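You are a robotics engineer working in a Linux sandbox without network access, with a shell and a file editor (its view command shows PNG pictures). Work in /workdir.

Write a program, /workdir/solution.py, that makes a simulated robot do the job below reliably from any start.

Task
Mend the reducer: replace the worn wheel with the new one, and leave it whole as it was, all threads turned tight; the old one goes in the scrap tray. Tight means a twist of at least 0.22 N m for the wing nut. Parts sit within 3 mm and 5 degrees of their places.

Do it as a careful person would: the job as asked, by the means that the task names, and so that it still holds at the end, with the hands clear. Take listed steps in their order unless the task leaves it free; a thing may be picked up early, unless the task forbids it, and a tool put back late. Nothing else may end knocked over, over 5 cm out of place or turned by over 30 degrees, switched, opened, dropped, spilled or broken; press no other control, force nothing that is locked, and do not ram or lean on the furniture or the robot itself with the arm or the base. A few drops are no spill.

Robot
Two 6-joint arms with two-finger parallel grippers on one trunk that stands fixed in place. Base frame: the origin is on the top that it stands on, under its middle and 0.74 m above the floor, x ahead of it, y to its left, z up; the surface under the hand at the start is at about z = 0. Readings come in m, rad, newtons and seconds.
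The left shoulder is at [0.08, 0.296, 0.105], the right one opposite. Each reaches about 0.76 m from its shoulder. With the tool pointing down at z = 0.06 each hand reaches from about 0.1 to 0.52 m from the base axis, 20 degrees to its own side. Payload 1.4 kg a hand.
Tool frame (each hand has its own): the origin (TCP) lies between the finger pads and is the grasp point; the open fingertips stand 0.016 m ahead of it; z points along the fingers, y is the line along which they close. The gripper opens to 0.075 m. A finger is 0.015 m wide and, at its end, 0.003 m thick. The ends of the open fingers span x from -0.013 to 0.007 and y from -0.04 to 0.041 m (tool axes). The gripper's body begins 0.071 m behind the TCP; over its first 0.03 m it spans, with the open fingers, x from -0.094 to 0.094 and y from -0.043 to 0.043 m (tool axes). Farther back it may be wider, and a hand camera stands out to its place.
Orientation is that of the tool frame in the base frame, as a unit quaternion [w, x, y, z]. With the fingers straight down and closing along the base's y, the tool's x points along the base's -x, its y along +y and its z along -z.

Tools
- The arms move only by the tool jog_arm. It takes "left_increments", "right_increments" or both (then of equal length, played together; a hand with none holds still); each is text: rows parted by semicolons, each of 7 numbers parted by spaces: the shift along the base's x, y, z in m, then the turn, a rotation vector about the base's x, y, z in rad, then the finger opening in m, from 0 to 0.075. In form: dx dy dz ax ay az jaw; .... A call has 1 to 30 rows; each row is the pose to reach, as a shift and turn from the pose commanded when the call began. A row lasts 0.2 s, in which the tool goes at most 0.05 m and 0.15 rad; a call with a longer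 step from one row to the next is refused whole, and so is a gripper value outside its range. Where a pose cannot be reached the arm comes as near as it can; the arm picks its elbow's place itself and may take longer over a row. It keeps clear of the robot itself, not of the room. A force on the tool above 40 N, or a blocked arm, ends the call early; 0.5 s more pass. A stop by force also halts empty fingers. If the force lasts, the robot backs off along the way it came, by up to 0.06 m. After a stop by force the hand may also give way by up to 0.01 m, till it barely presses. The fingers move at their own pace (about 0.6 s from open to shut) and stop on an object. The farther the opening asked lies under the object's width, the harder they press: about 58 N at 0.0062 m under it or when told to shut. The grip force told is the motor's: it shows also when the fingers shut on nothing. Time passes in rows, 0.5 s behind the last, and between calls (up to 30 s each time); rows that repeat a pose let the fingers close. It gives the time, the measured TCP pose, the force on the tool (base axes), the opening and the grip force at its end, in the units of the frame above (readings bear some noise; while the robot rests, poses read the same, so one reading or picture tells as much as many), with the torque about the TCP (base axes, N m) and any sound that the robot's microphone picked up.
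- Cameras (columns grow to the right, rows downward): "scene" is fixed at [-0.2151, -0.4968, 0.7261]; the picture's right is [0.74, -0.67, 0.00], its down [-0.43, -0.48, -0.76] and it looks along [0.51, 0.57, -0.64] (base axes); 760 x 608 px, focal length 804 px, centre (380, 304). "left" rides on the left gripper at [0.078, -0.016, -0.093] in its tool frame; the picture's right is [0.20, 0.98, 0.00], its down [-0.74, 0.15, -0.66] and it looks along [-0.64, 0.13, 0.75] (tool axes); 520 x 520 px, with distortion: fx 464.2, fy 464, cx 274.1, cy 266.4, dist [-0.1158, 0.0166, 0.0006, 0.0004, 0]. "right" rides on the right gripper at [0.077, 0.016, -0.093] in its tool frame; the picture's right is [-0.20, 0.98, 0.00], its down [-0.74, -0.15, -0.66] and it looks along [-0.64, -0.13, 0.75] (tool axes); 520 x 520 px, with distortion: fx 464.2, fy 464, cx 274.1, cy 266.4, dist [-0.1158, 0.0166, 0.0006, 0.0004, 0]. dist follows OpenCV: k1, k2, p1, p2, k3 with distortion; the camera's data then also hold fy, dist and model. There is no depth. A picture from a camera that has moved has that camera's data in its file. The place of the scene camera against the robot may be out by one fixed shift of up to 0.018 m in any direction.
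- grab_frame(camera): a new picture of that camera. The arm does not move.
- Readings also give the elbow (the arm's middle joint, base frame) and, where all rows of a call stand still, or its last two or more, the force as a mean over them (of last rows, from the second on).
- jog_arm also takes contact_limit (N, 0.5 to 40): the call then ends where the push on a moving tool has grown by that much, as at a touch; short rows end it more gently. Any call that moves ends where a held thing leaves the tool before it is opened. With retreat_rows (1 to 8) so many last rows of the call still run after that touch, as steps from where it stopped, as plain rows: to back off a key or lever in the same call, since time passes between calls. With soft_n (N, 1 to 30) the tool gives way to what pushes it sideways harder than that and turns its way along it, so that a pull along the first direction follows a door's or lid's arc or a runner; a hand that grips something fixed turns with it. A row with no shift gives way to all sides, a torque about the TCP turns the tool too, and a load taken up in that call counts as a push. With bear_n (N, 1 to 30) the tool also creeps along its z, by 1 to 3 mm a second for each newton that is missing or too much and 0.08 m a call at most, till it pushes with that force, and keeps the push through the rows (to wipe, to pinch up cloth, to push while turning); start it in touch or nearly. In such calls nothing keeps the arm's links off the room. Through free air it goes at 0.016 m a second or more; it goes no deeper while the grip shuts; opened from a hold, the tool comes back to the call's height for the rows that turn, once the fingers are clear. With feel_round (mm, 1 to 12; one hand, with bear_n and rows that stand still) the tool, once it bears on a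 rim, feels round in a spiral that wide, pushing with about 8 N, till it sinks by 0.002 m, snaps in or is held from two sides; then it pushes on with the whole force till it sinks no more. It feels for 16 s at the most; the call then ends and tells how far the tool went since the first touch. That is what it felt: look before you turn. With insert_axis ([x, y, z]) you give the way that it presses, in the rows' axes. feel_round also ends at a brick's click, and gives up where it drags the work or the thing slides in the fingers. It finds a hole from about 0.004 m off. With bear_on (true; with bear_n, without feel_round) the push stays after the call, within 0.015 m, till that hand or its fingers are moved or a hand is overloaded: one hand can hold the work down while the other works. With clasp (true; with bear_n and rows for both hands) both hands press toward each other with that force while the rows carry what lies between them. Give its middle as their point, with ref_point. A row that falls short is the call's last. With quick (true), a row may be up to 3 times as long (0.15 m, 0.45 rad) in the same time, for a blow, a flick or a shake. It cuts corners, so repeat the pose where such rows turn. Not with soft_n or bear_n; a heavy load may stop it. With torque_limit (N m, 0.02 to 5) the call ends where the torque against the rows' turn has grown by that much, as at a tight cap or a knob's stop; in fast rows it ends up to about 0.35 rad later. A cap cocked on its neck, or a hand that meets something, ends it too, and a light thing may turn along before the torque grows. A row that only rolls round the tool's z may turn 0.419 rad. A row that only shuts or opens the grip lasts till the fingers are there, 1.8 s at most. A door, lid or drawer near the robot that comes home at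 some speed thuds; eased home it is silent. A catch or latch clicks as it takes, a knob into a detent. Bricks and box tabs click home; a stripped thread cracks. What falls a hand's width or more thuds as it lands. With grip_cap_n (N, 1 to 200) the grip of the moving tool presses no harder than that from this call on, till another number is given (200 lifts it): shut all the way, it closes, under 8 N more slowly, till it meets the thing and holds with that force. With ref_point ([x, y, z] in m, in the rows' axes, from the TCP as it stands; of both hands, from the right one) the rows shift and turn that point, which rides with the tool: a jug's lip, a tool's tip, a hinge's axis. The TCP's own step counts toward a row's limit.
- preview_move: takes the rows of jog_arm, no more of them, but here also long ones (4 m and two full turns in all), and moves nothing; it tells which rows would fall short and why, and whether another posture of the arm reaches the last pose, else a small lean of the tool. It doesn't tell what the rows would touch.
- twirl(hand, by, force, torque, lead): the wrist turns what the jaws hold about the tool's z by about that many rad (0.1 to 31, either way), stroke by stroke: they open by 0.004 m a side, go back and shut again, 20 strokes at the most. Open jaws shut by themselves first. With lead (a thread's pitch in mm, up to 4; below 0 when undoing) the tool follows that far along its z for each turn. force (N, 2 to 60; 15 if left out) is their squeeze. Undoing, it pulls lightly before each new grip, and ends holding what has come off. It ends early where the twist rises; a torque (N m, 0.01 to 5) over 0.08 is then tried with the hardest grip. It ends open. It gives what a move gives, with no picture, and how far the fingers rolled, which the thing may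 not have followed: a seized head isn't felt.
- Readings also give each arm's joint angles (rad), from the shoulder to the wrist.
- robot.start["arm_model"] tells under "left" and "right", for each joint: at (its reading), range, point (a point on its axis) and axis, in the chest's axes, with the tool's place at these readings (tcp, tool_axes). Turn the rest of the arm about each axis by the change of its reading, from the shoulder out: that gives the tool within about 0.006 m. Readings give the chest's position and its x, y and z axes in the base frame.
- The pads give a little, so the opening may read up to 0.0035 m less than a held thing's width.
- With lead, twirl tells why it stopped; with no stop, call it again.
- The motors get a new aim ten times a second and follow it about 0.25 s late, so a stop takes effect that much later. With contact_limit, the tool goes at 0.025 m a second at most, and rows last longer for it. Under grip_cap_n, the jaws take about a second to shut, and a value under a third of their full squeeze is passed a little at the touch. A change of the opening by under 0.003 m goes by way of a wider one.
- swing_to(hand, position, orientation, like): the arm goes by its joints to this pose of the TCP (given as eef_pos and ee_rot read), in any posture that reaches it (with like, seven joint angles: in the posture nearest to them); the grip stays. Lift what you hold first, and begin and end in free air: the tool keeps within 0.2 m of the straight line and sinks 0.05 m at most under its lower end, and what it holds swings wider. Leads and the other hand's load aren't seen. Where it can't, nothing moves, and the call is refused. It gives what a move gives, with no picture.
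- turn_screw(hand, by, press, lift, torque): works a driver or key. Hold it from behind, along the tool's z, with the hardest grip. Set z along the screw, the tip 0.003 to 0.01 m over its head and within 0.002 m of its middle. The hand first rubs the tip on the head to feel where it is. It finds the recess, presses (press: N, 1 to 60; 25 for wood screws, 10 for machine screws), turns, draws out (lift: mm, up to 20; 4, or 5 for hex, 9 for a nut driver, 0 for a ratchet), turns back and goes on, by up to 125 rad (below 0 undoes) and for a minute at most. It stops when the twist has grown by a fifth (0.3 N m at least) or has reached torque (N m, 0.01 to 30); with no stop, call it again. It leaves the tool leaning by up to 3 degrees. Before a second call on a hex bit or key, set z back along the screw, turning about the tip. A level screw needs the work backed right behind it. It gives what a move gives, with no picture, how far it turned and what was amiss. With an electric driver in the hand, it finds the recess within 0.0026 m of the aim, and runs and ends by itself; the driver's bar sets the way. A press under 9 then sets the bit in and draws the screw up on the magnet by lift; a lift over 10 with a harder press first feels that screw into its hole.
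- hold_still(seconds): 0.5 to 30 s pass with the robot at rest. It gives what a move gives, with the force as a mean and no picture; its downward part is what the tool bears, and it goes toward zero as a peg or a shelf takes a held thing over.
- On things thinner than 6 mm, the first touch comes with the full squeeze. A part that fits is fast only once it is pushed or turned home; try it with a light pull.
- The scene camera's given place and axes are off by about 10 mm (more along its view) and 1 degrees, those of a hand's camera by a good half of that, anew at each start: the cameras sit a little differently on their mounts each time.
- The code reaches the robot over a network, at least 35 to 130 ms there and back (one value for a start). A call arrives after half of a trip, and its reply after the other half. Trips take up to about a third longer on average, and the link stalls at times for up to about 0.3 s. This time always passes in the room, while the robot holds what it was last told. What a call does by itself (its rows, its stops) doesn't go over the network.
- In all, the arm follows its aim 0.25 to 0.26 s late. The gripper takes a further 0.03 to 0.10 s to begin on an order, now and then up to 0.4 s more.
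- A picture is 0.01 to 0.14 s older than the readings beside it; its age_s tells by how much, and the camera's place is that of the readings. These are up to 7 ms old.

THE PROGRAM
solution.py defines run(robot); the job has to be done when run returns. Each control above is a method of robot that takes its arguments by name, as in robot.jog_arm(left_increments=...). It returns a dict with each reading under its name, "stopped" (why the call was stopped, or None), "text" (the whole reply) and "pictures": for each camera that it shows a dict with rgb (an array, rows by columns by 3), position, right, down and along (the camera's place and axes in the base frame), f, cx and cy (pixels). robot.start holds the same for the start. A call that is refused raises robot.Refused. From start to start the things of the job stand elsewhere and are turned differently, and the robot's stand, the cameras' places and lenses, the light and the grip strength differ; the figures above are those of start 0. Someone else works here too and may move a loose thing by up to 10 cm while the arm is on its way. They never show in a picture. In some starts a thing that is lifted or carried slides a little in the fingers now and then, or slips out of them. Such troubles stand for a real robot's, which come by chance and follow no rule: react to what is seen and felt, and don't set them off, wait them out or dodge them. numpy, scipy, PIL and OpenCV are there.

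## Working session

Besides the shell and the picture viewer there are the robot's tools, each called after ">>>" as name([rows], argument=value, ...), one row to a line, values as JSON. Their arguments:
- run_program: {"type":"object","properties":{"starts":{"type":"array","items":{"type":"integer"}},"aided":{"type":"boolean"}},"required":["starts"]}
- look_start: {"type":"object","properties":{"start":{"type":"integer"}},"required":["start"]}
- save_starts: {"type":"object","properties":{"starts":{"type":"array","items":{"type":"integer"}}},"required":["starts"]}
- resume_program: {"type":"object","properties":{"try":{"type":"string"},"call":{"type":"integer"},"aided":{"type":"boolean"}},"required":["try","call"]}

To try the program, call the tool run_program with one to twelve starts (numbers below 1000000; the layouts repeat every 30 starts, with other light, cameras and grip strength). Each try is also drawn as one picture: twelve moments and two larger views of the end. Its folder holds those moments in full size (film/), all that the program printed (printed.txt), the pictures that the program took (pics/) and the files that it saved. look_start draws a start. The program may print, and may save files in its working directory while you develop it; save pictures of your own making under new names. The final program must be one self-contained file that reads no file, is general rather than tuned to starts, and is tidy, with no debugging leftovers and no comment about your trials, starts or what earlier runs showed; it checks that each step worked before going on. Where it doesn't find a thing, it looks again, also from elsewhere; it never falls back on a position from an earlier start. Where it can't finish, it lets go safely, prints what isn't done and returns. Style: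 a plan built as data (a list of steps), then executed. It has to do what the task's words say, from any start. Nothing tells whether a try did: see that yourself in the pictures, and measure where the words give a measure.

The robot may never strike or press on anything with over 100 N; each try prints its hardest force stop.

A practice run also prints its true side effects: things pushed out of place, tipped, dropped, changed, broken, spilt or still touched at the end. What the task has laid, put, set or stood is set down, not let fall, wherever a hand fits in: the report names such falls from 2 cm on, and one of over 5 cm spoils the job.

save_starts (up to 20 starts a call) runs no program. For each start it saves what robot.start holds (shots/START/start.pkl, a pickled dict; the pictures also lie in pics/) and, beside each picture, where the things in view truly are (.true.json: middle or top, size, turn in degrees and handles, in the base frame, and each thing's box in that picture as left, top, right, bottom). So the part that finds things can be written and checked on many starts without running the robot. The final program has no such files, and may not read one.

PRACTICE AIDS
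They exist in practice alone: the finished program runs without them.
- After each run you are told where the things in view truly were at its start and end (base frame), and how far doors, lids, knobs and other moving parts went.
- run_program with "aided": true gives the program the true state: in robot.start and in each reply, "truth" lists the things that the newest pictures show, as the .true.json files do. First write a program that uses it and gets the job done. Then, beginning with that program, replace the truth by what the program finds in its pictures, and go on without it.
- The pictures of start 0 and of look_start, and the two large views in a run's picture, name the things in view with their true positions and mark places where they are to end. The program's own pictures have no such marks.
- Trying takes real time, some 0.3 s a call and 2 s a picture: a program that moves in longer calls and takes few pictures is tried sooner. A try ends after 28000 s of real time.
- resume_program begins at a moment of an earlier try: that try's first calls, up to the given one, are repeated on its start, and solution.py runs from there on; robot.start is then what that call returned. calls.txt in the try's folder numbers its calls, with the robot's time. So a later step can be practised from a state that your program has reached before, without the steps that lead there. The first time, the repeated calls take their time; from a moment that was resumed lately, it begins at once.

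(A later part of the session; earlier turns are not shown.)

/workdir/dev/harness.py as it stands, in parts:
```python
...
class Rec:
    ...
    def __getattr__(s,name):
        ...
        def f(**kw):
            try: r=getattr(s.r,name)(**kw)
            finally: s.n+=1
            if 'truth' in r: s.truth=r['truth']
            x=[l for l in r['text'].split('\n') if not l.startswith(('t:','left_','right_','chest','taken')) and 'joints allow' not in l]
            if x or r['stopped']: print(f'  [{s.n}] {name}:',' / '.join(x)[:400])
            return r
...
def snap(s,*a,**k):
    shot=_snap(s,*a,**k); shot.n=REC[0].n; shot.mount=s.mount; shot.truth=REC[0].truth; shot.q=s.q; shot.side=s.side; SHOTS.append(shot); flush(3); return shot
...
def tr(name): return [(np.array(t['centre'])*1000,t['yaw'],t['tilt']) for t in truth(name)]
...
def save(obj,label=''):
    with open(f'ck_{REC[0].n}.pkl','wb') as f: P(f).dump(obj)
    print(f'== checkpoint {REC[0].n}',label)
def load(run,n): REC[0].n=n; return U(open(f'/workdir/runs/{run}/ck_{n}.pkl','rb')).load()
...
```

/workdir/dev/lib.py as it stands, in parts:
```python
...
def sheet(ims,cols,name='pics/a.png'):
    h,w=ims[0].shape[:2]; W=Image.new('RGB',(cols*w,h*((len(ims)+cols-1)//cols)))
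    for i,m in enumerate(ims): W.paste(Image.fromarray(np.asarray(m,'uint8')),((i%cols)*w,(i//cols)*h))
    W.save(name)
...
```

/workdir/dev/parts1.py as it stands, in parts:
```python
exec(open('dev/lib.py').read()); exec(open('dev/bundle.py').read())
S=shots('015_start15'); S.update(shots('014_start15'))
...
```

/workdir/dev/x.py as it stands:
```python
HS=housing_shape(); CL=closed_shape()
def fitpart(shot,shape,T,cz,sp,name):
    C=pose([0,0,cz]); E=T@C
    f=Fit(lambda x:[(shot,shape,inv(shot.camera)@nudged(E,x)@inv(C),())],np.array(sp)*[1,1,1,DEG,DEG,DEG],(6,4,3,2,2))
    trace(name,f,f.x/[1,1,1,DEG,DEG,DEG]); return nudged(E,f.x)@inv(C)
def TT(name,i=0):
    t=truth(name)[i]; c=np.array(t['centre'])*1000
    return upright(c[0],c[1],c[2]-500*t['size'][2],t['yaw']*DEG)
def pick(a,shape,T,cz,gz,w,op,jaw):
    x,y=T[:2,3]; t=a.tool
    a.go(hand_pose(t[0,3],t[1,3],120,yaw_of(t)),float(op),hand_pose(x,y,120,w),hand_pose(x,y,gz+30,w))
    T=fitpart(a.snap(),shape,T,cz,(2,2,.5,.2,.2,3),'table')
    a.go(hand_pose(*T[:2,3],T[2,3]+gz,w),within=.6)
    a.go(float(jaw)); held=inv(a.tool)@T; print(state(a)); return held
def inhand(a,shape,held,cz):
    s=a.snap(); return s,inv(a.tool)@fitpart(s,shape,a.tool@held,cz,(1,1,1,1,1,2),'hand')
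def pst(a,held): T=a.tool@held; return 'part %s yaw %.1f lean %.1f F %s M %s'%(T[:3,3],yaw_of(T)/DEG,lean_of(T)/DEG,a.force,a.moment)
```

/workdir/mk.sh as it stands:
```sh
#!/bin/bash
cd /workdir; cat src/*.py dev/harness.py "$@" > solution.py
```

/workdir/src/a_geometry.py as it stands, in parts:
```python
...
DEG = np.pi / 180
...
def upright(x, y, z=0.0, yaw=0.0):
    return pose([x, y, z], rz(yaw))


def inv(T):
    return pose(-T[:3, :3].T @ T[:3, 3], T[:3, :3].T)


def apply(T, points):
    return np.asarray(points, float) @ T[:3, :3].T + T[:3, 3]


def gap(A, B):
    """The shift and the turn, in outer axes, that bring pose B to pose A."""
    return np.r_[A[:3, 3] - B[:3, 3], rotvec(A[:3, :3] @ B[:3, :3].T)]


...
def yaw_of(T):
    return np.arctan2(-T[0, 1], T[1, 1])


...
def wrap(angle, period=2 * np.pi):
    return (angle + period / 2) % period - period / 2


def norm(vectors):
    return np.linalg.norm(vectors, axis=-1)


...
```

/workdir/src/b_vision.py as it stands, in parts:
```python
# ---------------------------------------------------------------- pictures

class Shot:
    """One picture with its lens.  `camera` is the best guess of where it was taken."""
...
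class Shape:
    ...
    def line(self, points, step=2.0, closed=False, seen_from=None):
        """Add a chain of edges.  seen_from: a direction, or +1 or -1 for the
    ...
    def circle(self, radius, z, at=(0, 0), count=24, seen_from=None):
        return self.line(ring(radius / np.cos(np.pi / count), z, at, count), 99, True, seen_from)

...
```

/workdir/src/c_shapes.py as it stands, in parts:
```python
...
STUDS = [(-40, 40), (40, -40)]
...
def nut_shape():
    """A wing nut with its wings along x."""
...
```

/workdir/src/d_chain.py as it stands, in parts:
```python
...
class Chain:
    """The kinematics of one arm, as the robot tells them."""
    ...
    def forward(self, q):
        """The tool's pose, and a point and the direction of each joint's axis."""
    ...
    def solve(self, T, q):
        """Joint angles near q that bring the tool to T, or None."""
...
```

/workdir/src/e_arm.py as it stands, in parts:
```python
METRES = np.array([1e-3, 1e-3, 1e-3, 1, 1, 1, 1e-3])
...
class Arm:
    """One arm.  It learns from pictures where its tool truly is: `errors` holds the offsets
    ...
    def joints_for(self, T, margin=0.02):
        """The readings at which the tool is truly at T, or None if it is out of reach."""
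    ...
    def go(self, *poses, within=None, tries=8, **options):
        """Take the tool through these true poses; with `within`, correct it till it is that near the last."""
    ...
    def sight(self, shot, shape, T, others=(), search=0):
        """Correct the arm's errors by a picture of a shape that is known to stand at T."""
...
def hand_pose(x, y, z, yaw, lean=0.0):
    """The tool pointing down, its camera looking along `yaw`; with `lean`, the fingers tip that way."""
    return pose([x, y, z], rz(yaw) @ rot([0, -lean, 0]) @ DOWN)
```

View /workdir/pics/a.png

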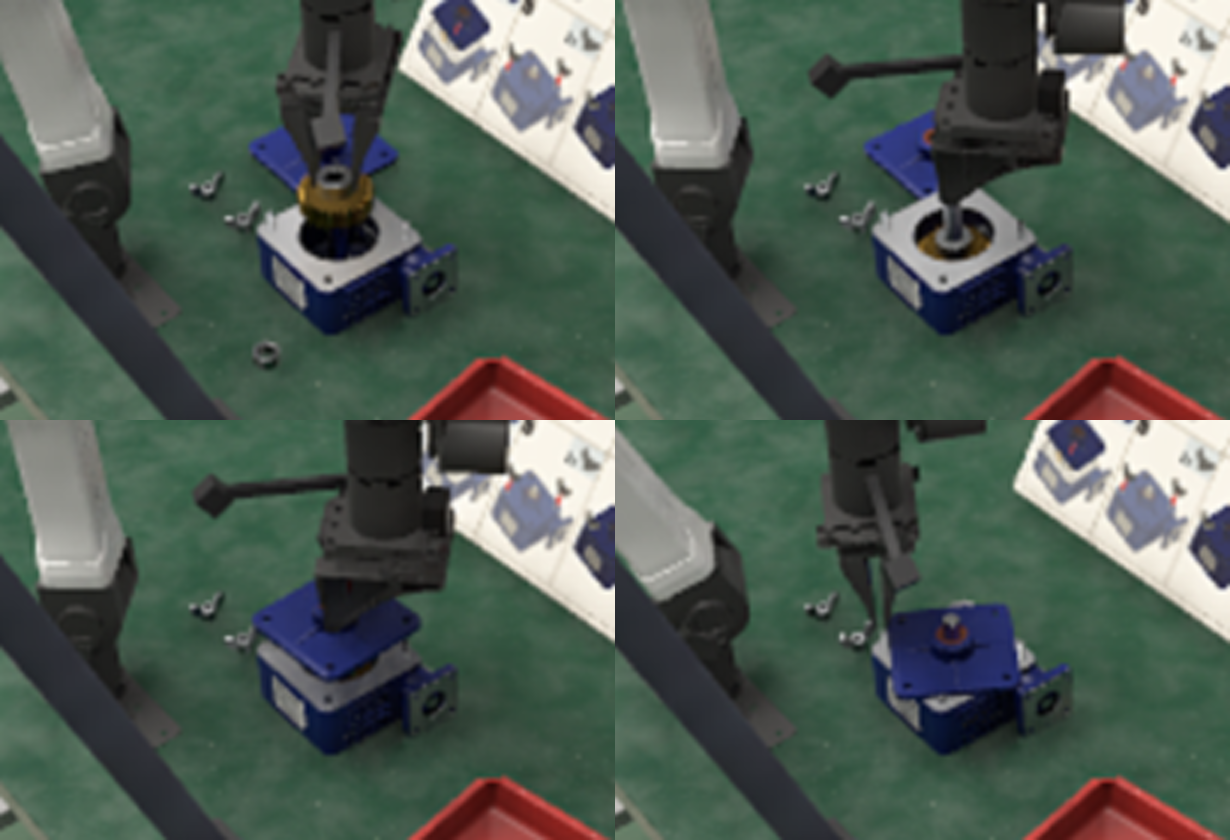

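```bash
cd /workdir && sed -i "s/and 'joints allow' not in l\]/and 'joints allow' not in l and not l.startswith('stops so far')]/" dev/harness.py && cat > dev/e2.py <<'E'
def main(robot):
    a,H=load('013_start15',100); W=nut_shape(); a.go(7.); a.snap()
    held=inv(a.tool)@TT('wing nut')
    x,y=apply(H,[*STUDS[0],0])[:2]
    def at(z,w): return upright(x,y,z,w)@inv(held)
    def arc(w0,w1,z0,z1):
        n=int(np.ceil(abs(w1-w0)/0.4)); return [hand_pose(x,y,z0+(z1-z0)*s,w0+(w1-w0)*s) for s in np.arange(1,n+1)/n]
    s,held=inhand(a,W,held,12); a.sight(s,CL,H,[(W,inv(a.mount)@held)])
    for dx in (1,-1.5,2,-2.5,0):
        a.go(upright(dx,0)@at(74,0),within=.5); print(pst(a,held))
        a.go(upright(dx,0)@at(67,0),pace=3,free=False); print('  down',pst(a,held))
        if dx: a.go(upright(dx/2,0)@at(78,0),pace=3,free=False)
    a.go(at(61,0),pace=3,free=False); a.snap(); print(pst(a,held),tr('wing nut')[0])
    z=81
    a.go(*arc(0,-2.1,z-2,z-2),44.,quick=True,free=False); a.snap(); print(tr('wing nut')[0])
    for k in range(9):
        z-=.5
        a.go(*arc(-2.1,1.04,z,z),9.,*arc(1.04,-2.1,z,z-.5),44.,quick=True,free=False)
        a.snap(); print(k,tr('wing nut')[0])
    save((a,H,z))
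E
./mk.sh dev/x.py dev/e2.py
```

```text
(no output)
```

>>> resume_program(try="013_start15", call=100, aided=true)

```text
start 15: the program ran to its end; ended at 246 s after 49 calls; force stops 0; side effects: none; picture: runs/018_start15/film.png
truly, at the start (base frame, m): keyed shaft middle [0.22, 0.15, 0.047], turned -180.0 degrees; new wheel middle [0.344, 0.152, 0.016], turned 9.0 degrees; side cover middle [0.22, 0.15, 0.061], turned -90.0 degrees; wing nut middle [0.18, 0.19, 0.069], turned -90.0 degrees; wing nut middle [0.26, 0.11, 0.069], turned -90.0 degrees; scrap tray top [0.174, -0.099, 0.004], turned 100.0 degrees; leaflet middle [0.539, 0.143, 0.133], turned -88.0 degrees; reducer housing middle [0.227, 0.14, 0.036], turned -90.0 degrees; scrap tray middle [0.174, -0.099, 0.018], turned 100.0 degrees
truly, at the end (base frame, m): keyed shaft middle [0.22, 0.15, 0.047], turned -180.0 degrees; new wheel middle [0.344, 0.152, 0.016], turned 9.0 degrees; side cover middle [0.22, 0.15, 0.061], turned -90.0 degrees; wing nut middle [0.18, 0.19, 0.07], turned 78.0 degrees; wing nut middle [0.26, 0.11, 0.069], turned -90.0 degrees; scrap tray top [0.174, -0.099, 0.004], turned 100.0 degrees; reducer housing middle [0.227, 0.141, 0.036], turned -90.0 degrees; scrap tray middle [0.174, -0.099, 0.018], turned 100.0 degrees; leaflet middle [0.539, 0.143, 0.133], turned -88.0 degrees
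[103] hand score 0.74 n 99 [ 0.26 -0.18 -0.51  0.    0.18 -0.3 ]
[103] sight score 0.90 n 159 [-0.03 -0.5  -0.08 -0.08  0.07  0.  ]
part [180.73 189.69  73.66] yaw 0.4 lean 0.2 F [-2.1  2.  -1.1] M [0.03 0.04 0.02]
  down part [183.82 187.35  70.78] yaw -0.1 lean 0.7 F [ 2.6 -1.9  8.7] M [0.14 0.07 0.  ]
part [178.69 189.64  74.14] yaw -0.0 lean 0.2 F [1.5 0.1 1.3] M [ 0.01  0.01 -0.06]
  down part [178.03 190.76  70.63] yaw 0.0 lean 0.0 F [-0.3 -1.   5.5] M [ 0.12 -0.01  0.04]
part [182.01 190.19  74.07] yaw -0.3 lean 0.1 F [ 2.7 -0.9  1.2] M [-0.04  0.02 -0.02]
  down part [180.7  190.17  68.14] yaw 0.1 lean 0.1 F [ 1.1 -1.   2.3] M [-0.02  0.07 -0.02]
part [178.31 189.95  74.31] yaw -0.1 lean 0.4 F [ 0.7 -1.  -0.4] M [-0.02 -0.02  0.02]
  down part [179.1  189.52  69.19] yaw 0.4 lean 0.4 F [0.7 0.5 3. ] M [0.03 0.08 0.02]
part [179.7  190.56  73.83] yaw 0.1 lean 0.0 F [-0.2  1.   0.7] M [ 0.05 -0.01 -0.03]
  down part [180.02 189.46  65.93] yaw 0.0 lean 0.2 F [ 0.1 -0.1  1.4] M [ 0.02  0.   -0.04]
part [179.5  189.69  64.04] yaw 0.0 lean 0.1 F [0.2 0.5 6.8] M [0.11 0.01 0.  ] (array([180., 190.,  75.]), 1.0, 0)
(array([180., 190.,  75.]), -119.0, 0)
0 (array([180., 190.,  74.]), 65.0, 0)
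1 (array([180., 190.,  74.]), -112.0, 0)
2 (array([180., 190.,  73.]), 70.0, 0)
3 (array([180., 190.,  73.]), -108.0, 0)
4 (array([180., 190.,  72.]), 76.0, 0)
5 (array([180., 190.,  72.]), -101.0, 0)
6 (array([180., 190.,  71.]), 77.0, 0)
7 (array([180., 190.,  71.]), -103.0, 0)
8 (array([180., 190.,  70.]), 78.0, 0)
== checkpoint 149
```

```bash
cd /workdir && cat > dev/e2.py <<'E'
def main(robot):
    a,H,z=load('018_start15',149)
    x,y=apply(H,[*STUDS[0],0])[:2]
    def arc(w0,w1,z0,z1):
        n=int(np.ceil(abs(w1-w0)/0.4)); return [hand_pose(x,y,z0+(z1-z0)*s,w0+(w1-w0)*s) for s in np.arange(1,n+1)/n]
    def lag(): return 1000*(a.chain.solve(a.aim,a.q)-a.q-a.droop)[5]
    for k in range(4):
        z=max(75.5,z-.5)
        a.go(44.,*arc(-2.1,1.04,z,z),0.,quick=True,free=False); w=1.04; step=.3
        while w>-2.1:
            w=max(w-step,-2.1); a.go(hand_pose(x,y,z,w),free=False)
            if abs(lag())>20 or step<.3:
                step=.06; a.snap(); print(k,'%.0f hand %.1f lag %.0f M %s w %.1f'%(w/DEG,yaw_of(a.tool)/DEG,lag(),a.moment,a.width),tr('wing nut')[0][0][2],tr('wing nut')[0][1],tr('reducer housing')[0][1])
                if abs(a.moment[2])>1.3 or 'crack' in a.reply['text'] or abs(tr('reducer housing')[0][1]+90)>8: return
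            else: print(k,'%.0f lag %.0f M %.2f'%(w/DEG,lag(),a.moment[2]),end='; ')
E
./mk.sh dev/x.py dev/e2.py
```

```text
(no output)
```

>>> resume_program(try="018_start15", call=149, aided=true)

```text
start 15: the program ran to its end; ended at 313 s after 79 calls; force stops 0; side effects: wg nut is still touched; picture: runs/019_start15/film.png
truly, at the start (base frame, m): keyed shaft middle [0.22, 0.15, 0.047], turned -180.0 degrees; new wheel middle [0.344, 0.152, 0.016], turned 9.0 degrees; side cover middle [0.22, 0.15, 0.061], turned -90.0 degrees; wing nut middle [0.18, 0.19, 0.069], turned -90.0 degrees; wing nut middle [0.26, 0.11, 0.069], turned -90.0 degrees; scrap tray top [0.174, -0.099, 0.004], turned 100.0 degrees; leaflet middle [0.539, 0.143, 0.133], turned -88.0 degrees; reducer housing middle [0.227, 0.14, 0.036], turned -90.0 degrees; scrap tray middle [0.174, -0.099, 0.018], turned 100.0 degrees
truly, at the end (base frame, m): keyed shaft middle [0.215, 0.144, 0.047], turned 171.0 degrees; new wheel middle [0.344, 0.152, 0.016], turned 9.0 degrees; side cover middle [0.215, 0.144, 0.061], turned -99.0 degrees; wing nut middle [0.182, 0.19, 0.069], turned -84.0 degrees; wing nut middle [0.248, 0.098, 0.069], turned -99.0 degrees; scrap tray top [0.174, -0.099, 0.004], turned 100.0 degrees; reducer housing middle [0.22, 0.133, 0.036], turned -99.0 degrees; scrap tray middle [0.174, -0.099, 0.018], turned 100.0 degrees; leaflet middle [0.539, 0.143, 0.133], turned -88.0 degrees
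0 42 lag -13 M 0.05; 0 25 lag -11 M 0.06; 0 8 lag -9 M 0.08; 0 -9 lag -11 M 0.06; 0 -26 lag -12 M 0.08; 0 -44 lag -12 M 0.11; 0 -61 lag -13 M 0.06; 0 -78 lag -10 M 0.11; 0 -95 lag -9 M 0.07; 0 -112 lag -10 M 0.04; 0 -120 lag -5 M 0.09; 1 42 lag -10 M 0.07; 1 25 lag -6 M 0.07; 1 8 lag -8 M 0.03; 1 -9 lag -7 M 0.13; 1 -26 lag -11 M 0.08; 1 -44 lag -11 M 0.07; 1 -61 lag -12 M 0.10; 1 -78 lag -13 M 0.08; 1 -95 lag -11 M 0.14; 1 -112 lag -16 M 0.08; 1 -120 lag -7 M 0.09; 2 42 lag -18 M 0.08; 2 25 lag -15 M 0.07; 2 8 lag -13 M 0.09; 2 -9 lag -13 M 0.11; 2 -26 hand -25.4 lag -21 M [-0.02 -0.13  0.12] w 12.5 69.0 -9.0 -90.0
2 -30 hand -28.4 lag -26 M [0.21 0.04 0.14] w 12.5 69.0 -12.0 -90.0
2 -33 hand -31.9 lag -25 M [ 0.23 -0.05  0.28] w 12.5 69.0 -16.0 -90.0
2 -37 hand -35.0 lag -29 M [0.05 0.19 0.25] w 12.5 69.0 -19.0 -90.0
2 -40 hand -38.4 lag -29 M [0.05 0.08 0.27] w 12.5 69.0 -22.0 -90.0
2 -44 hand -41.5 lag -37 M [-0.1   0.18  0.29] w 12.5 69.0 -25.0 -90.0
2 -47 hand -44.7 lag -38 M [ 0.09 -0.04  0.38] w 12.5 69.0 -28.0 -90.0
2 -50 hand -48.0 lag -42 M [-0.2   0.02  0.37] w 12.5 69.0 -31.0 -90.0
2 -54 hand -51.1 lag -46 M [-0.14  0.11  0.4 ] w 12.5 69.0 -34.0 -90.0
2 -57 hand -54.4 lag -48 M [-0.03  0.04  0.45] w 12.5 69.0 -37.0 -90.0
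2 -61 hand -57.7 lag -50 M [-0.17  0.23  0.5 ] w 12.5 69.0 -40.0 -90.0
2 -64 hand -60.7 lag -56 M [-0.02 -0.08  0.61] w 12.5 69.0 -43.0 -90.0
2 -68 hand -63.6 lag -62 M [-0.26 -0.06  0.64] w 12.7 69.0 -46.0 -90.0
2 -71 hand -67.3 lag -61 M [-0.39  0.34  0.64] w 12.7 69.0 -49.0 -90.0
2 -74 hand -70.5 lag -63 M [-0.06  0.33  0.69] w 12.7 69.0 -52.0 -90.0
2 -78 hand -73.4 lag -73 M [-0.09  0.6   0.75] w 12.7 69.0 -55.0 -90.0
2 -81 hand -76.5 lag -76 M [-0.39  0.03  0.73] w 12.7 69.0 -58.0 -90.0
2 -85 hand -79.6 lag -77 M [-0.26  0.15  0.83] w 12.7 69.0 -61.0 -90.0
2 -88 hand -82.8 lag -84 M [0.08 0.47 0.89] w 12.7 69.0 -64.0 -90.0
2 -92 hand -86.6 lag -76 M [0.12 0.55 0.85] w 12.7 69.0 -68.0 -91.0
2 -95 hand -89.2 lag -92 M [-0.2   0.36  1.  ] w 13.0 69.0 -70.0 -92.0
2 -99 hand -93.0 lag -87 M [0.08 0.73 0.93] w 13.0 69.0 -74.0 -93.0
2 -102 hand -96.1 lag -89 M [-0.19  0.37  0.93] w 13.0 69.0 -77.0 -94.0
2 -105 hand -99.4 lag -90 M [-0.23  0.34  0.97] w 13.0 69.0 -80.0 -96.0
2 -109 hand -103.5 lag -84 M [-0.14  0.42  0.8 ] w 13.0 69.0 -84.0 -99.0
```

```bash
cd /workdir && cat > dev/col.py <<'E'
exec(open('dev/lib.py').read())
def masks(s):
    h,sa,v=cv2.split(cv2.cvtColor(cv2.GaussianBlur(s.rgb,(0,0),1.0),cv2.COLOR_RGB2HSV))
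    def band(c,w,m): return (np.abs(wrap(h-c,360))<w)&(sa>m)&(v>12)
    return dict(green=band(140,45,.09),blue=band(228,24,.35),red=band(2,14,.38),gold=band(40,16,.38))
ims=[]
for k in map(int,sys.argv[2:]):
    st=pickle.load(open(f'shots/{k}/start.pkl','rb')); s=Shot(st['pictures'][sys.argv[1]]); m=masks(s)
    im=np.repeat(s.rgb.mean(2,keepdims=True),3,2)
    for n,c in dict(green=(0,160,0),blue=(0,0,255),red=(255,0,0),gold=(255,220,0)).items(): im[m[n]]=c
    ims.append(cv2.resize(im,(400,320),interpolation=cv2.INTER_AREA))
sheet(ims,4)
E
python3 dev/col.py scene $(seq 0 19)
```

```text
(no output)
```

View /workdir/pics/a.png

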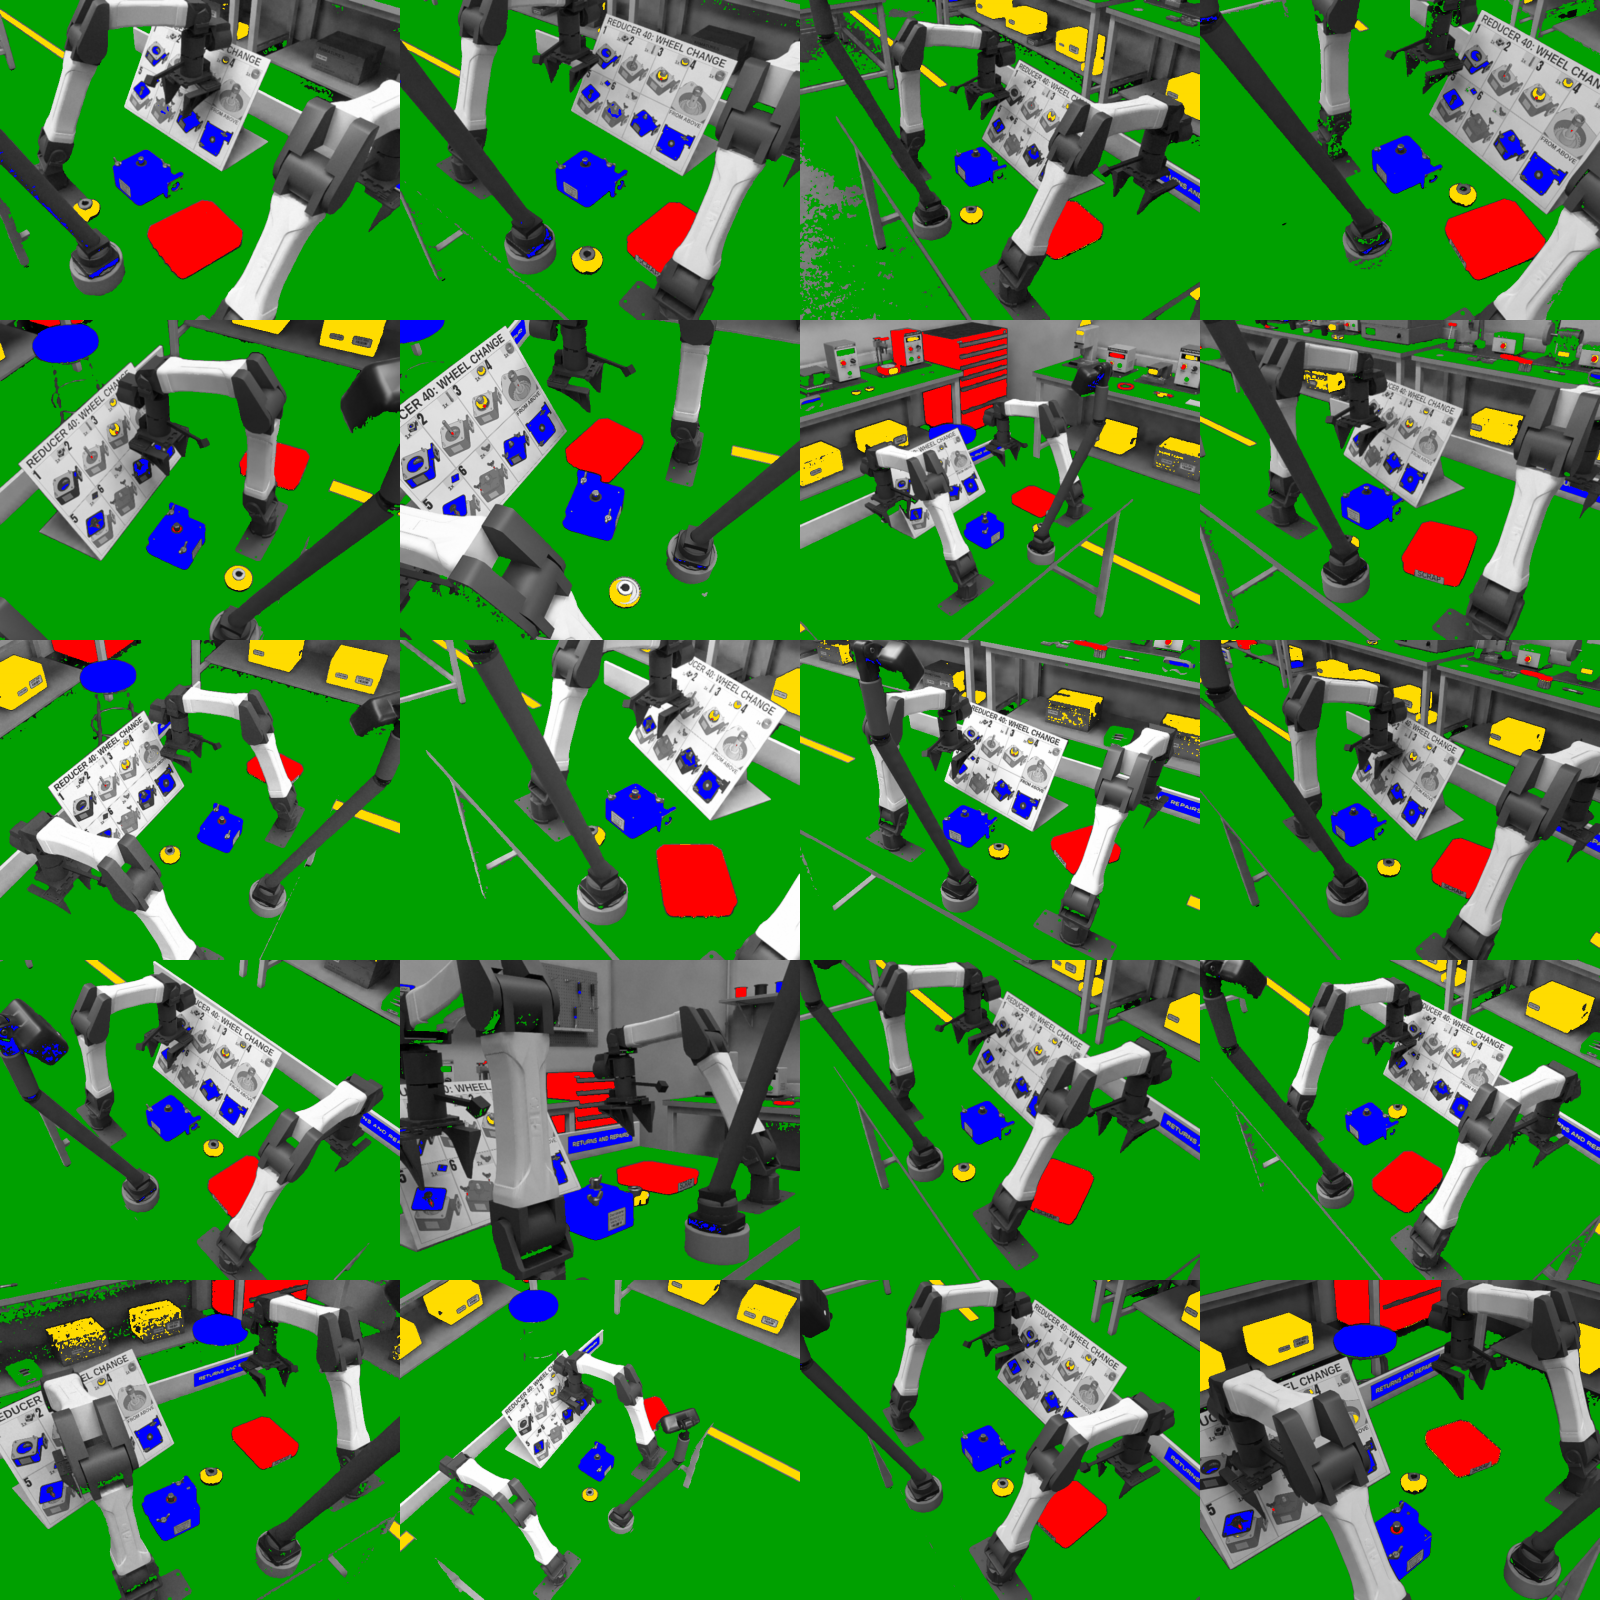

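```bash
cd /workdir && cat > dev/e2.py <<'E'
def main(robot):
    import re
    a=Arm(robot,'left'); rng=np.random.default_rng(0); out=[]
    def prev(T):
        q=a.joints_for(T)
        if q is None: return None
        up=a.joints_for(hand_pose(*T[:2,3],max(T[2,3],110),yaw_of(T))); up=q if up is None else up
        P=[a.chain.forward(a.q+(up-a.q)*s)[0] for s in (.33,.66,1)]+[T]
        r=robot.r.preview_move(left_increments='; '.join(' '.join('%.5f'%v for v in np.r_[gap(p,a.aim),60]*METRES) for p in P))
        out.append((T,q,r['text'])); return r
    r=prev(hand_pose(190,300,20,0)); print(r)
    r=prev(hand_pose(290,300,20,0)); print(r)
    t=time.time()
    for k in range(260):
        r=rng.uniform(70,200); w=rng.uniform(-1.6,1.6); b=-.3; prev(hand_pose(a.foot[0]+r*np.cos(b),a.foot[1]+r*np.sin(b),rng.choice([15,15,50,90,140]),w+b))
    for k in range(300):
        r=rng.uniform(50,190); b=rng.uniform(-1.3,1.8); x,y=r*np.cos(b),r*np.sin(b); prev(hand_pose(x,y,rng.choice([20,37,80,130]),-1.5+rng.uniform(-1.9,1.9)))
    print(time.time()-t,a.foot); pickle.dump(out,open('prev.pkl','wb'))
E
./mk.sh dev/e2.py
```

```text
(no output)
```

>>> run_program(starts=[15], aided=true)

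```text
start 15: the program ran to its end; ended at 65 s after 526 calls; force stops 0; side effects: none; picture: runs/020_start15/film.png
truly, at the start (base frame, m): keyed shaft middle [0.22, 0.15, 0.047], turned -180.0 degrees; new wheel middle [0.344, 0.152, 0.016], turned 9.0 degrees; side cover middle [0.22, 0.15, 0.061], turned -90.0 degrees; wing nut middle [0.18, 0.19, 0.069], turned -90.0 degrees; wing nut middle [0.26, 0.11, 0.069], turned -90.0 degrees; scrap tray top [0.174, -0.099, 0.004], turned 100.0 degrees; leaflet middle [0.539, 0.143, 0.133], turned -88.0 degrees; reducer housing middle [0.227, 0.14, 0.036], turned -90.0 degrees; scrap tray middle [0.174, -0.099, 0.018], turned 100.0 degrees
truly, at the end (base frame, m): keyed shaft middle [0.22, 0.15, 0.047], turned -180.0 degrees; new wheel middle [0.344, 0.152, 0.016], turned 9.0 degrees; side cover middle [0.22, 0.15, 0.061], turned -90.0 degrees; wing nut middle [0.18, 0.19, 0.069], turned -90.0 degrees; wing nut middle [0.26, 0.11, 0.069], turned -90.0 degrees; scrap tray top [0.174, -0.099, 0.004], turned 100.0 degrees; leaflet middle [0.539, 0.143, 0.133], turned -88.0 degrees; reducer housing middle [0.227, 0.14, 0.036], turned -90.0 degrees; scrap tray middle [0.174, -0.099, 0.018], turned 100.0 degrees
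86], 'yaw': -180.0, 'tilt': 0, 'foot_top_z': [0.004, 0.09]}, {'name': 'new wheel', 'centre': [0.344, 0.152, 0.016], 'size': [0.062, 0.062, 0.032], 'yaw': 9.0, 'tilt': 0, 'foot_top_z': [0.0, 0.032]}, {'name': 'side cover', 'centre': [0.22, 0.15, 0.061], 'size': [0.104, 0.104, 0.026], 'yaw': -90.0, 'tilt': 0, 'foot_top_z': [0.048, 0.074]}, {'name': 'wing nut', 'centre': [0.18, 0.19, 0.069], 'size': [0.036, 0.014, 0.022], 'yaw': -90.0, 'tilt': 0, 'foot_top_z': [0.058, 0.08]}, {'name': 'wing nut', 'centre': [0.26, 0.11, 0.069], 'size': [0.036, 0.014, 0.022], 'yaw': -90.0, 'tilt': 0, 'foot_top_z': [0.058, 0.08]}, {'name': 'scrap tray', 'top': [0.174, -0.099, 0.004], 'size': [0.114, 0.144], 'yaw': 100.0}, {'name': 'leaflet', 'centre': [0.539, 0.143, 0.133], 'size': [0.42, 0.193, 0.265], 'yaw': -88.0, 'tilt': 0, 'foot_top_z': [0.0, 0.265]}, {'name': 'reducer housing', 'centre': [0.227, 0.14, 0.036], 'size': [0.133, 0.118, 0.071], 'yaw': -90.0, 'tilt': 0, 'foot_top_z': [0.0, 0.071]}, {'name': 'scrap tray', 'centre': [0.174, -0.099, 0.018], 'size': [0.13, 0.16, 0.035], 'yaw': 100.0, 'tilt': 0, 'foot_top_z': [0.0, 0.035]}], 'pictures': {}}
{'stopped': None, 'text': 'every row is in reach', 'every row is in reach': '', 'truth': [{'name': 'keyed shaft', 'centre': [0.22, 0.15, 0.047], 'size': [0.022, 0.022, 0.086], 'yaw': -180.0, 'tilt': 0, 'foot_top_z': [0.004, 0.09]}, {'name': 'new wheel', 'centre': [0.344, 0.152, 0.016], 'size': [0.062, 0.062, 0.032], 'yaw': 9.0, 'tilt': 0, 'foot_top_z': [0.0, 0.032]}, {'name': 'side cover', 'centre': [0.22, 0.15, 0.061], 'size': [0.104, 0.104, 0.026], 'yaw': -90.0, 'tilt': 0, 'foot_top_z': [0.048, 0.074]}, {'name': 'wing nut', 'centre': [0.18, 0.19, 0.069], 'size': [0.036, 0.014, 0.022], 'yaw': -90.0, 'tilt': 0, 'foot_top_z': [0.058, 0.08]}, {'name':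 'wing nut', 'centre': [0.26, 0.11, 0.069], 'size': [0.036, 0.014, 0.022], 'yaw': -90.0, 'tilt': 0, 'foot_top_z': [0.058, 0.08]}, {'name': 'scrap tray', 'top': [0.174, -0.099, 0.004], 'size': [0.114, 0.144], 'yaw': 100.0}, {'name': 'leaflet', 'centre': [0.539, 0.143, 0.133], 'size': [0.42, 0.193, 0.265], 'yaw': -88.0, 'tilt': 0, 'foot_top_z': [0.0, 0.265]}, {'name': 'reducer housing', 'centre': [0.227, 0.14, 0.036], 'size': [0.133, 0.118, 0.071], 'yaw': -90.0, 'tilt': 0, 'foot_top_z': [0.0, 0.071]}, {'name': 'scrap tray', 'centre': [0.174, -0.099, 0.018], 'size': [0.13, 0.16, 0.035], 'yaw': 100.0, 'tilt': 0, 'foot_top_z': [0.0, 0.035]}], 'pictures': {}}
172.03116989135742 [ 59.8 300.1]
```

```bash
cd /workdir && cat > dev/prev.py <<'E'
exec(open('dev/lib.py').read())
import re,collections
O=pickle.load(open('runs/020_start15/prev.pkl','rb'))
for k,v in collections.Counter(re.sub(r'[-\d.]+','#',t)[:200] for _,_,t in O).most_common(8): print(v,k)
foot=np.array([60,300.]); ch=Chain(pickle.load(open('shots/15/start.pkl','rb')),'left')
A=[(T,q,'body' in t or 'itself' in t or 'every row' not in t) for T,q,t in O]
near=[x for x in A if abs(np.arctan2(*(x[0][:2,3]-foot)[::-1])+.3)<1e-2]
im=np.full((700,1500,3),255,'uint8')
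for T,q,bad in near:
    z=[15,50,90,140].index(int(T[2,3])); r=norm(T[:2,3]-foot); w=wrap(yaw_of(T)+.3)
    cv2.circle(im,(int(z*370+(r-60)*2.5),int(170+w*100)),4,(255,0,0) if bad else (0,160,0),-1)
for z in range(4):
    for r in (100,150,200): cv2.line(im,(int(z*370+(r-60)*2.5),0),(int(z*370+(r-60)*2.5),340),(200,200,200))
far=[x for x in A[2:] if not any(x is y for y in near)]
for T,q,bad in far:
    z=[20,37,80,130].index(int(T[2,3])); f=lambda p:(int(z*370+110+p[0]),int(530-p[1]))
    cv2.arrowedLine(im,f(apply(T,[25,0,0])),f(T[:3,3]),(255,0,0) if bad else (0,160,0),1,cv2.LINE_AA,0,.25); cv2.circle(im,f([0,0]),50,(0,0,0))
Image.fromarray(im).save('pics/a.png')
E
python3 dev/prev.py
```

```text
313 every row is in reach
64 left hand would fall short: row #, # (row #: the arm would meet the robot's body; short by # m and # rad; no clear posture reaches the last pose from here; it does with the tool turned by [#, #, #] ra
63 left hand would fall short: row # (row #: the arm would meet the robot's body; short by # m and # rad; no clear posture reaches the last pose from here; it does with the tool turned by [#, #, #] rad a
42 left hand would fall short: row #, # (row #: the arm would meet the robot's body; short by # m and # rad; no clear posture reaches the last pose from here)
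22 left hand would fall short: row # (row #: the arm would meet the robot's body; short by # m and # rad; no clear posture reaches the last pose from here)
10 left hand would fall short: row #, # (row #: joint # at its end (# is at the shoulder); short by # m and # rad; another posture of the arm reaches the last pose)
4 left hand would fall short: row #, # (row #: joint # at its end (# is at the shoulder); short by # m and # rad; no clear posture reaches the last pose from here)
3 left hand would fall short: row # (row #: the arm would meet the robot's body; short by # m and # rad; another posture of the arm reaches the last pose)
```

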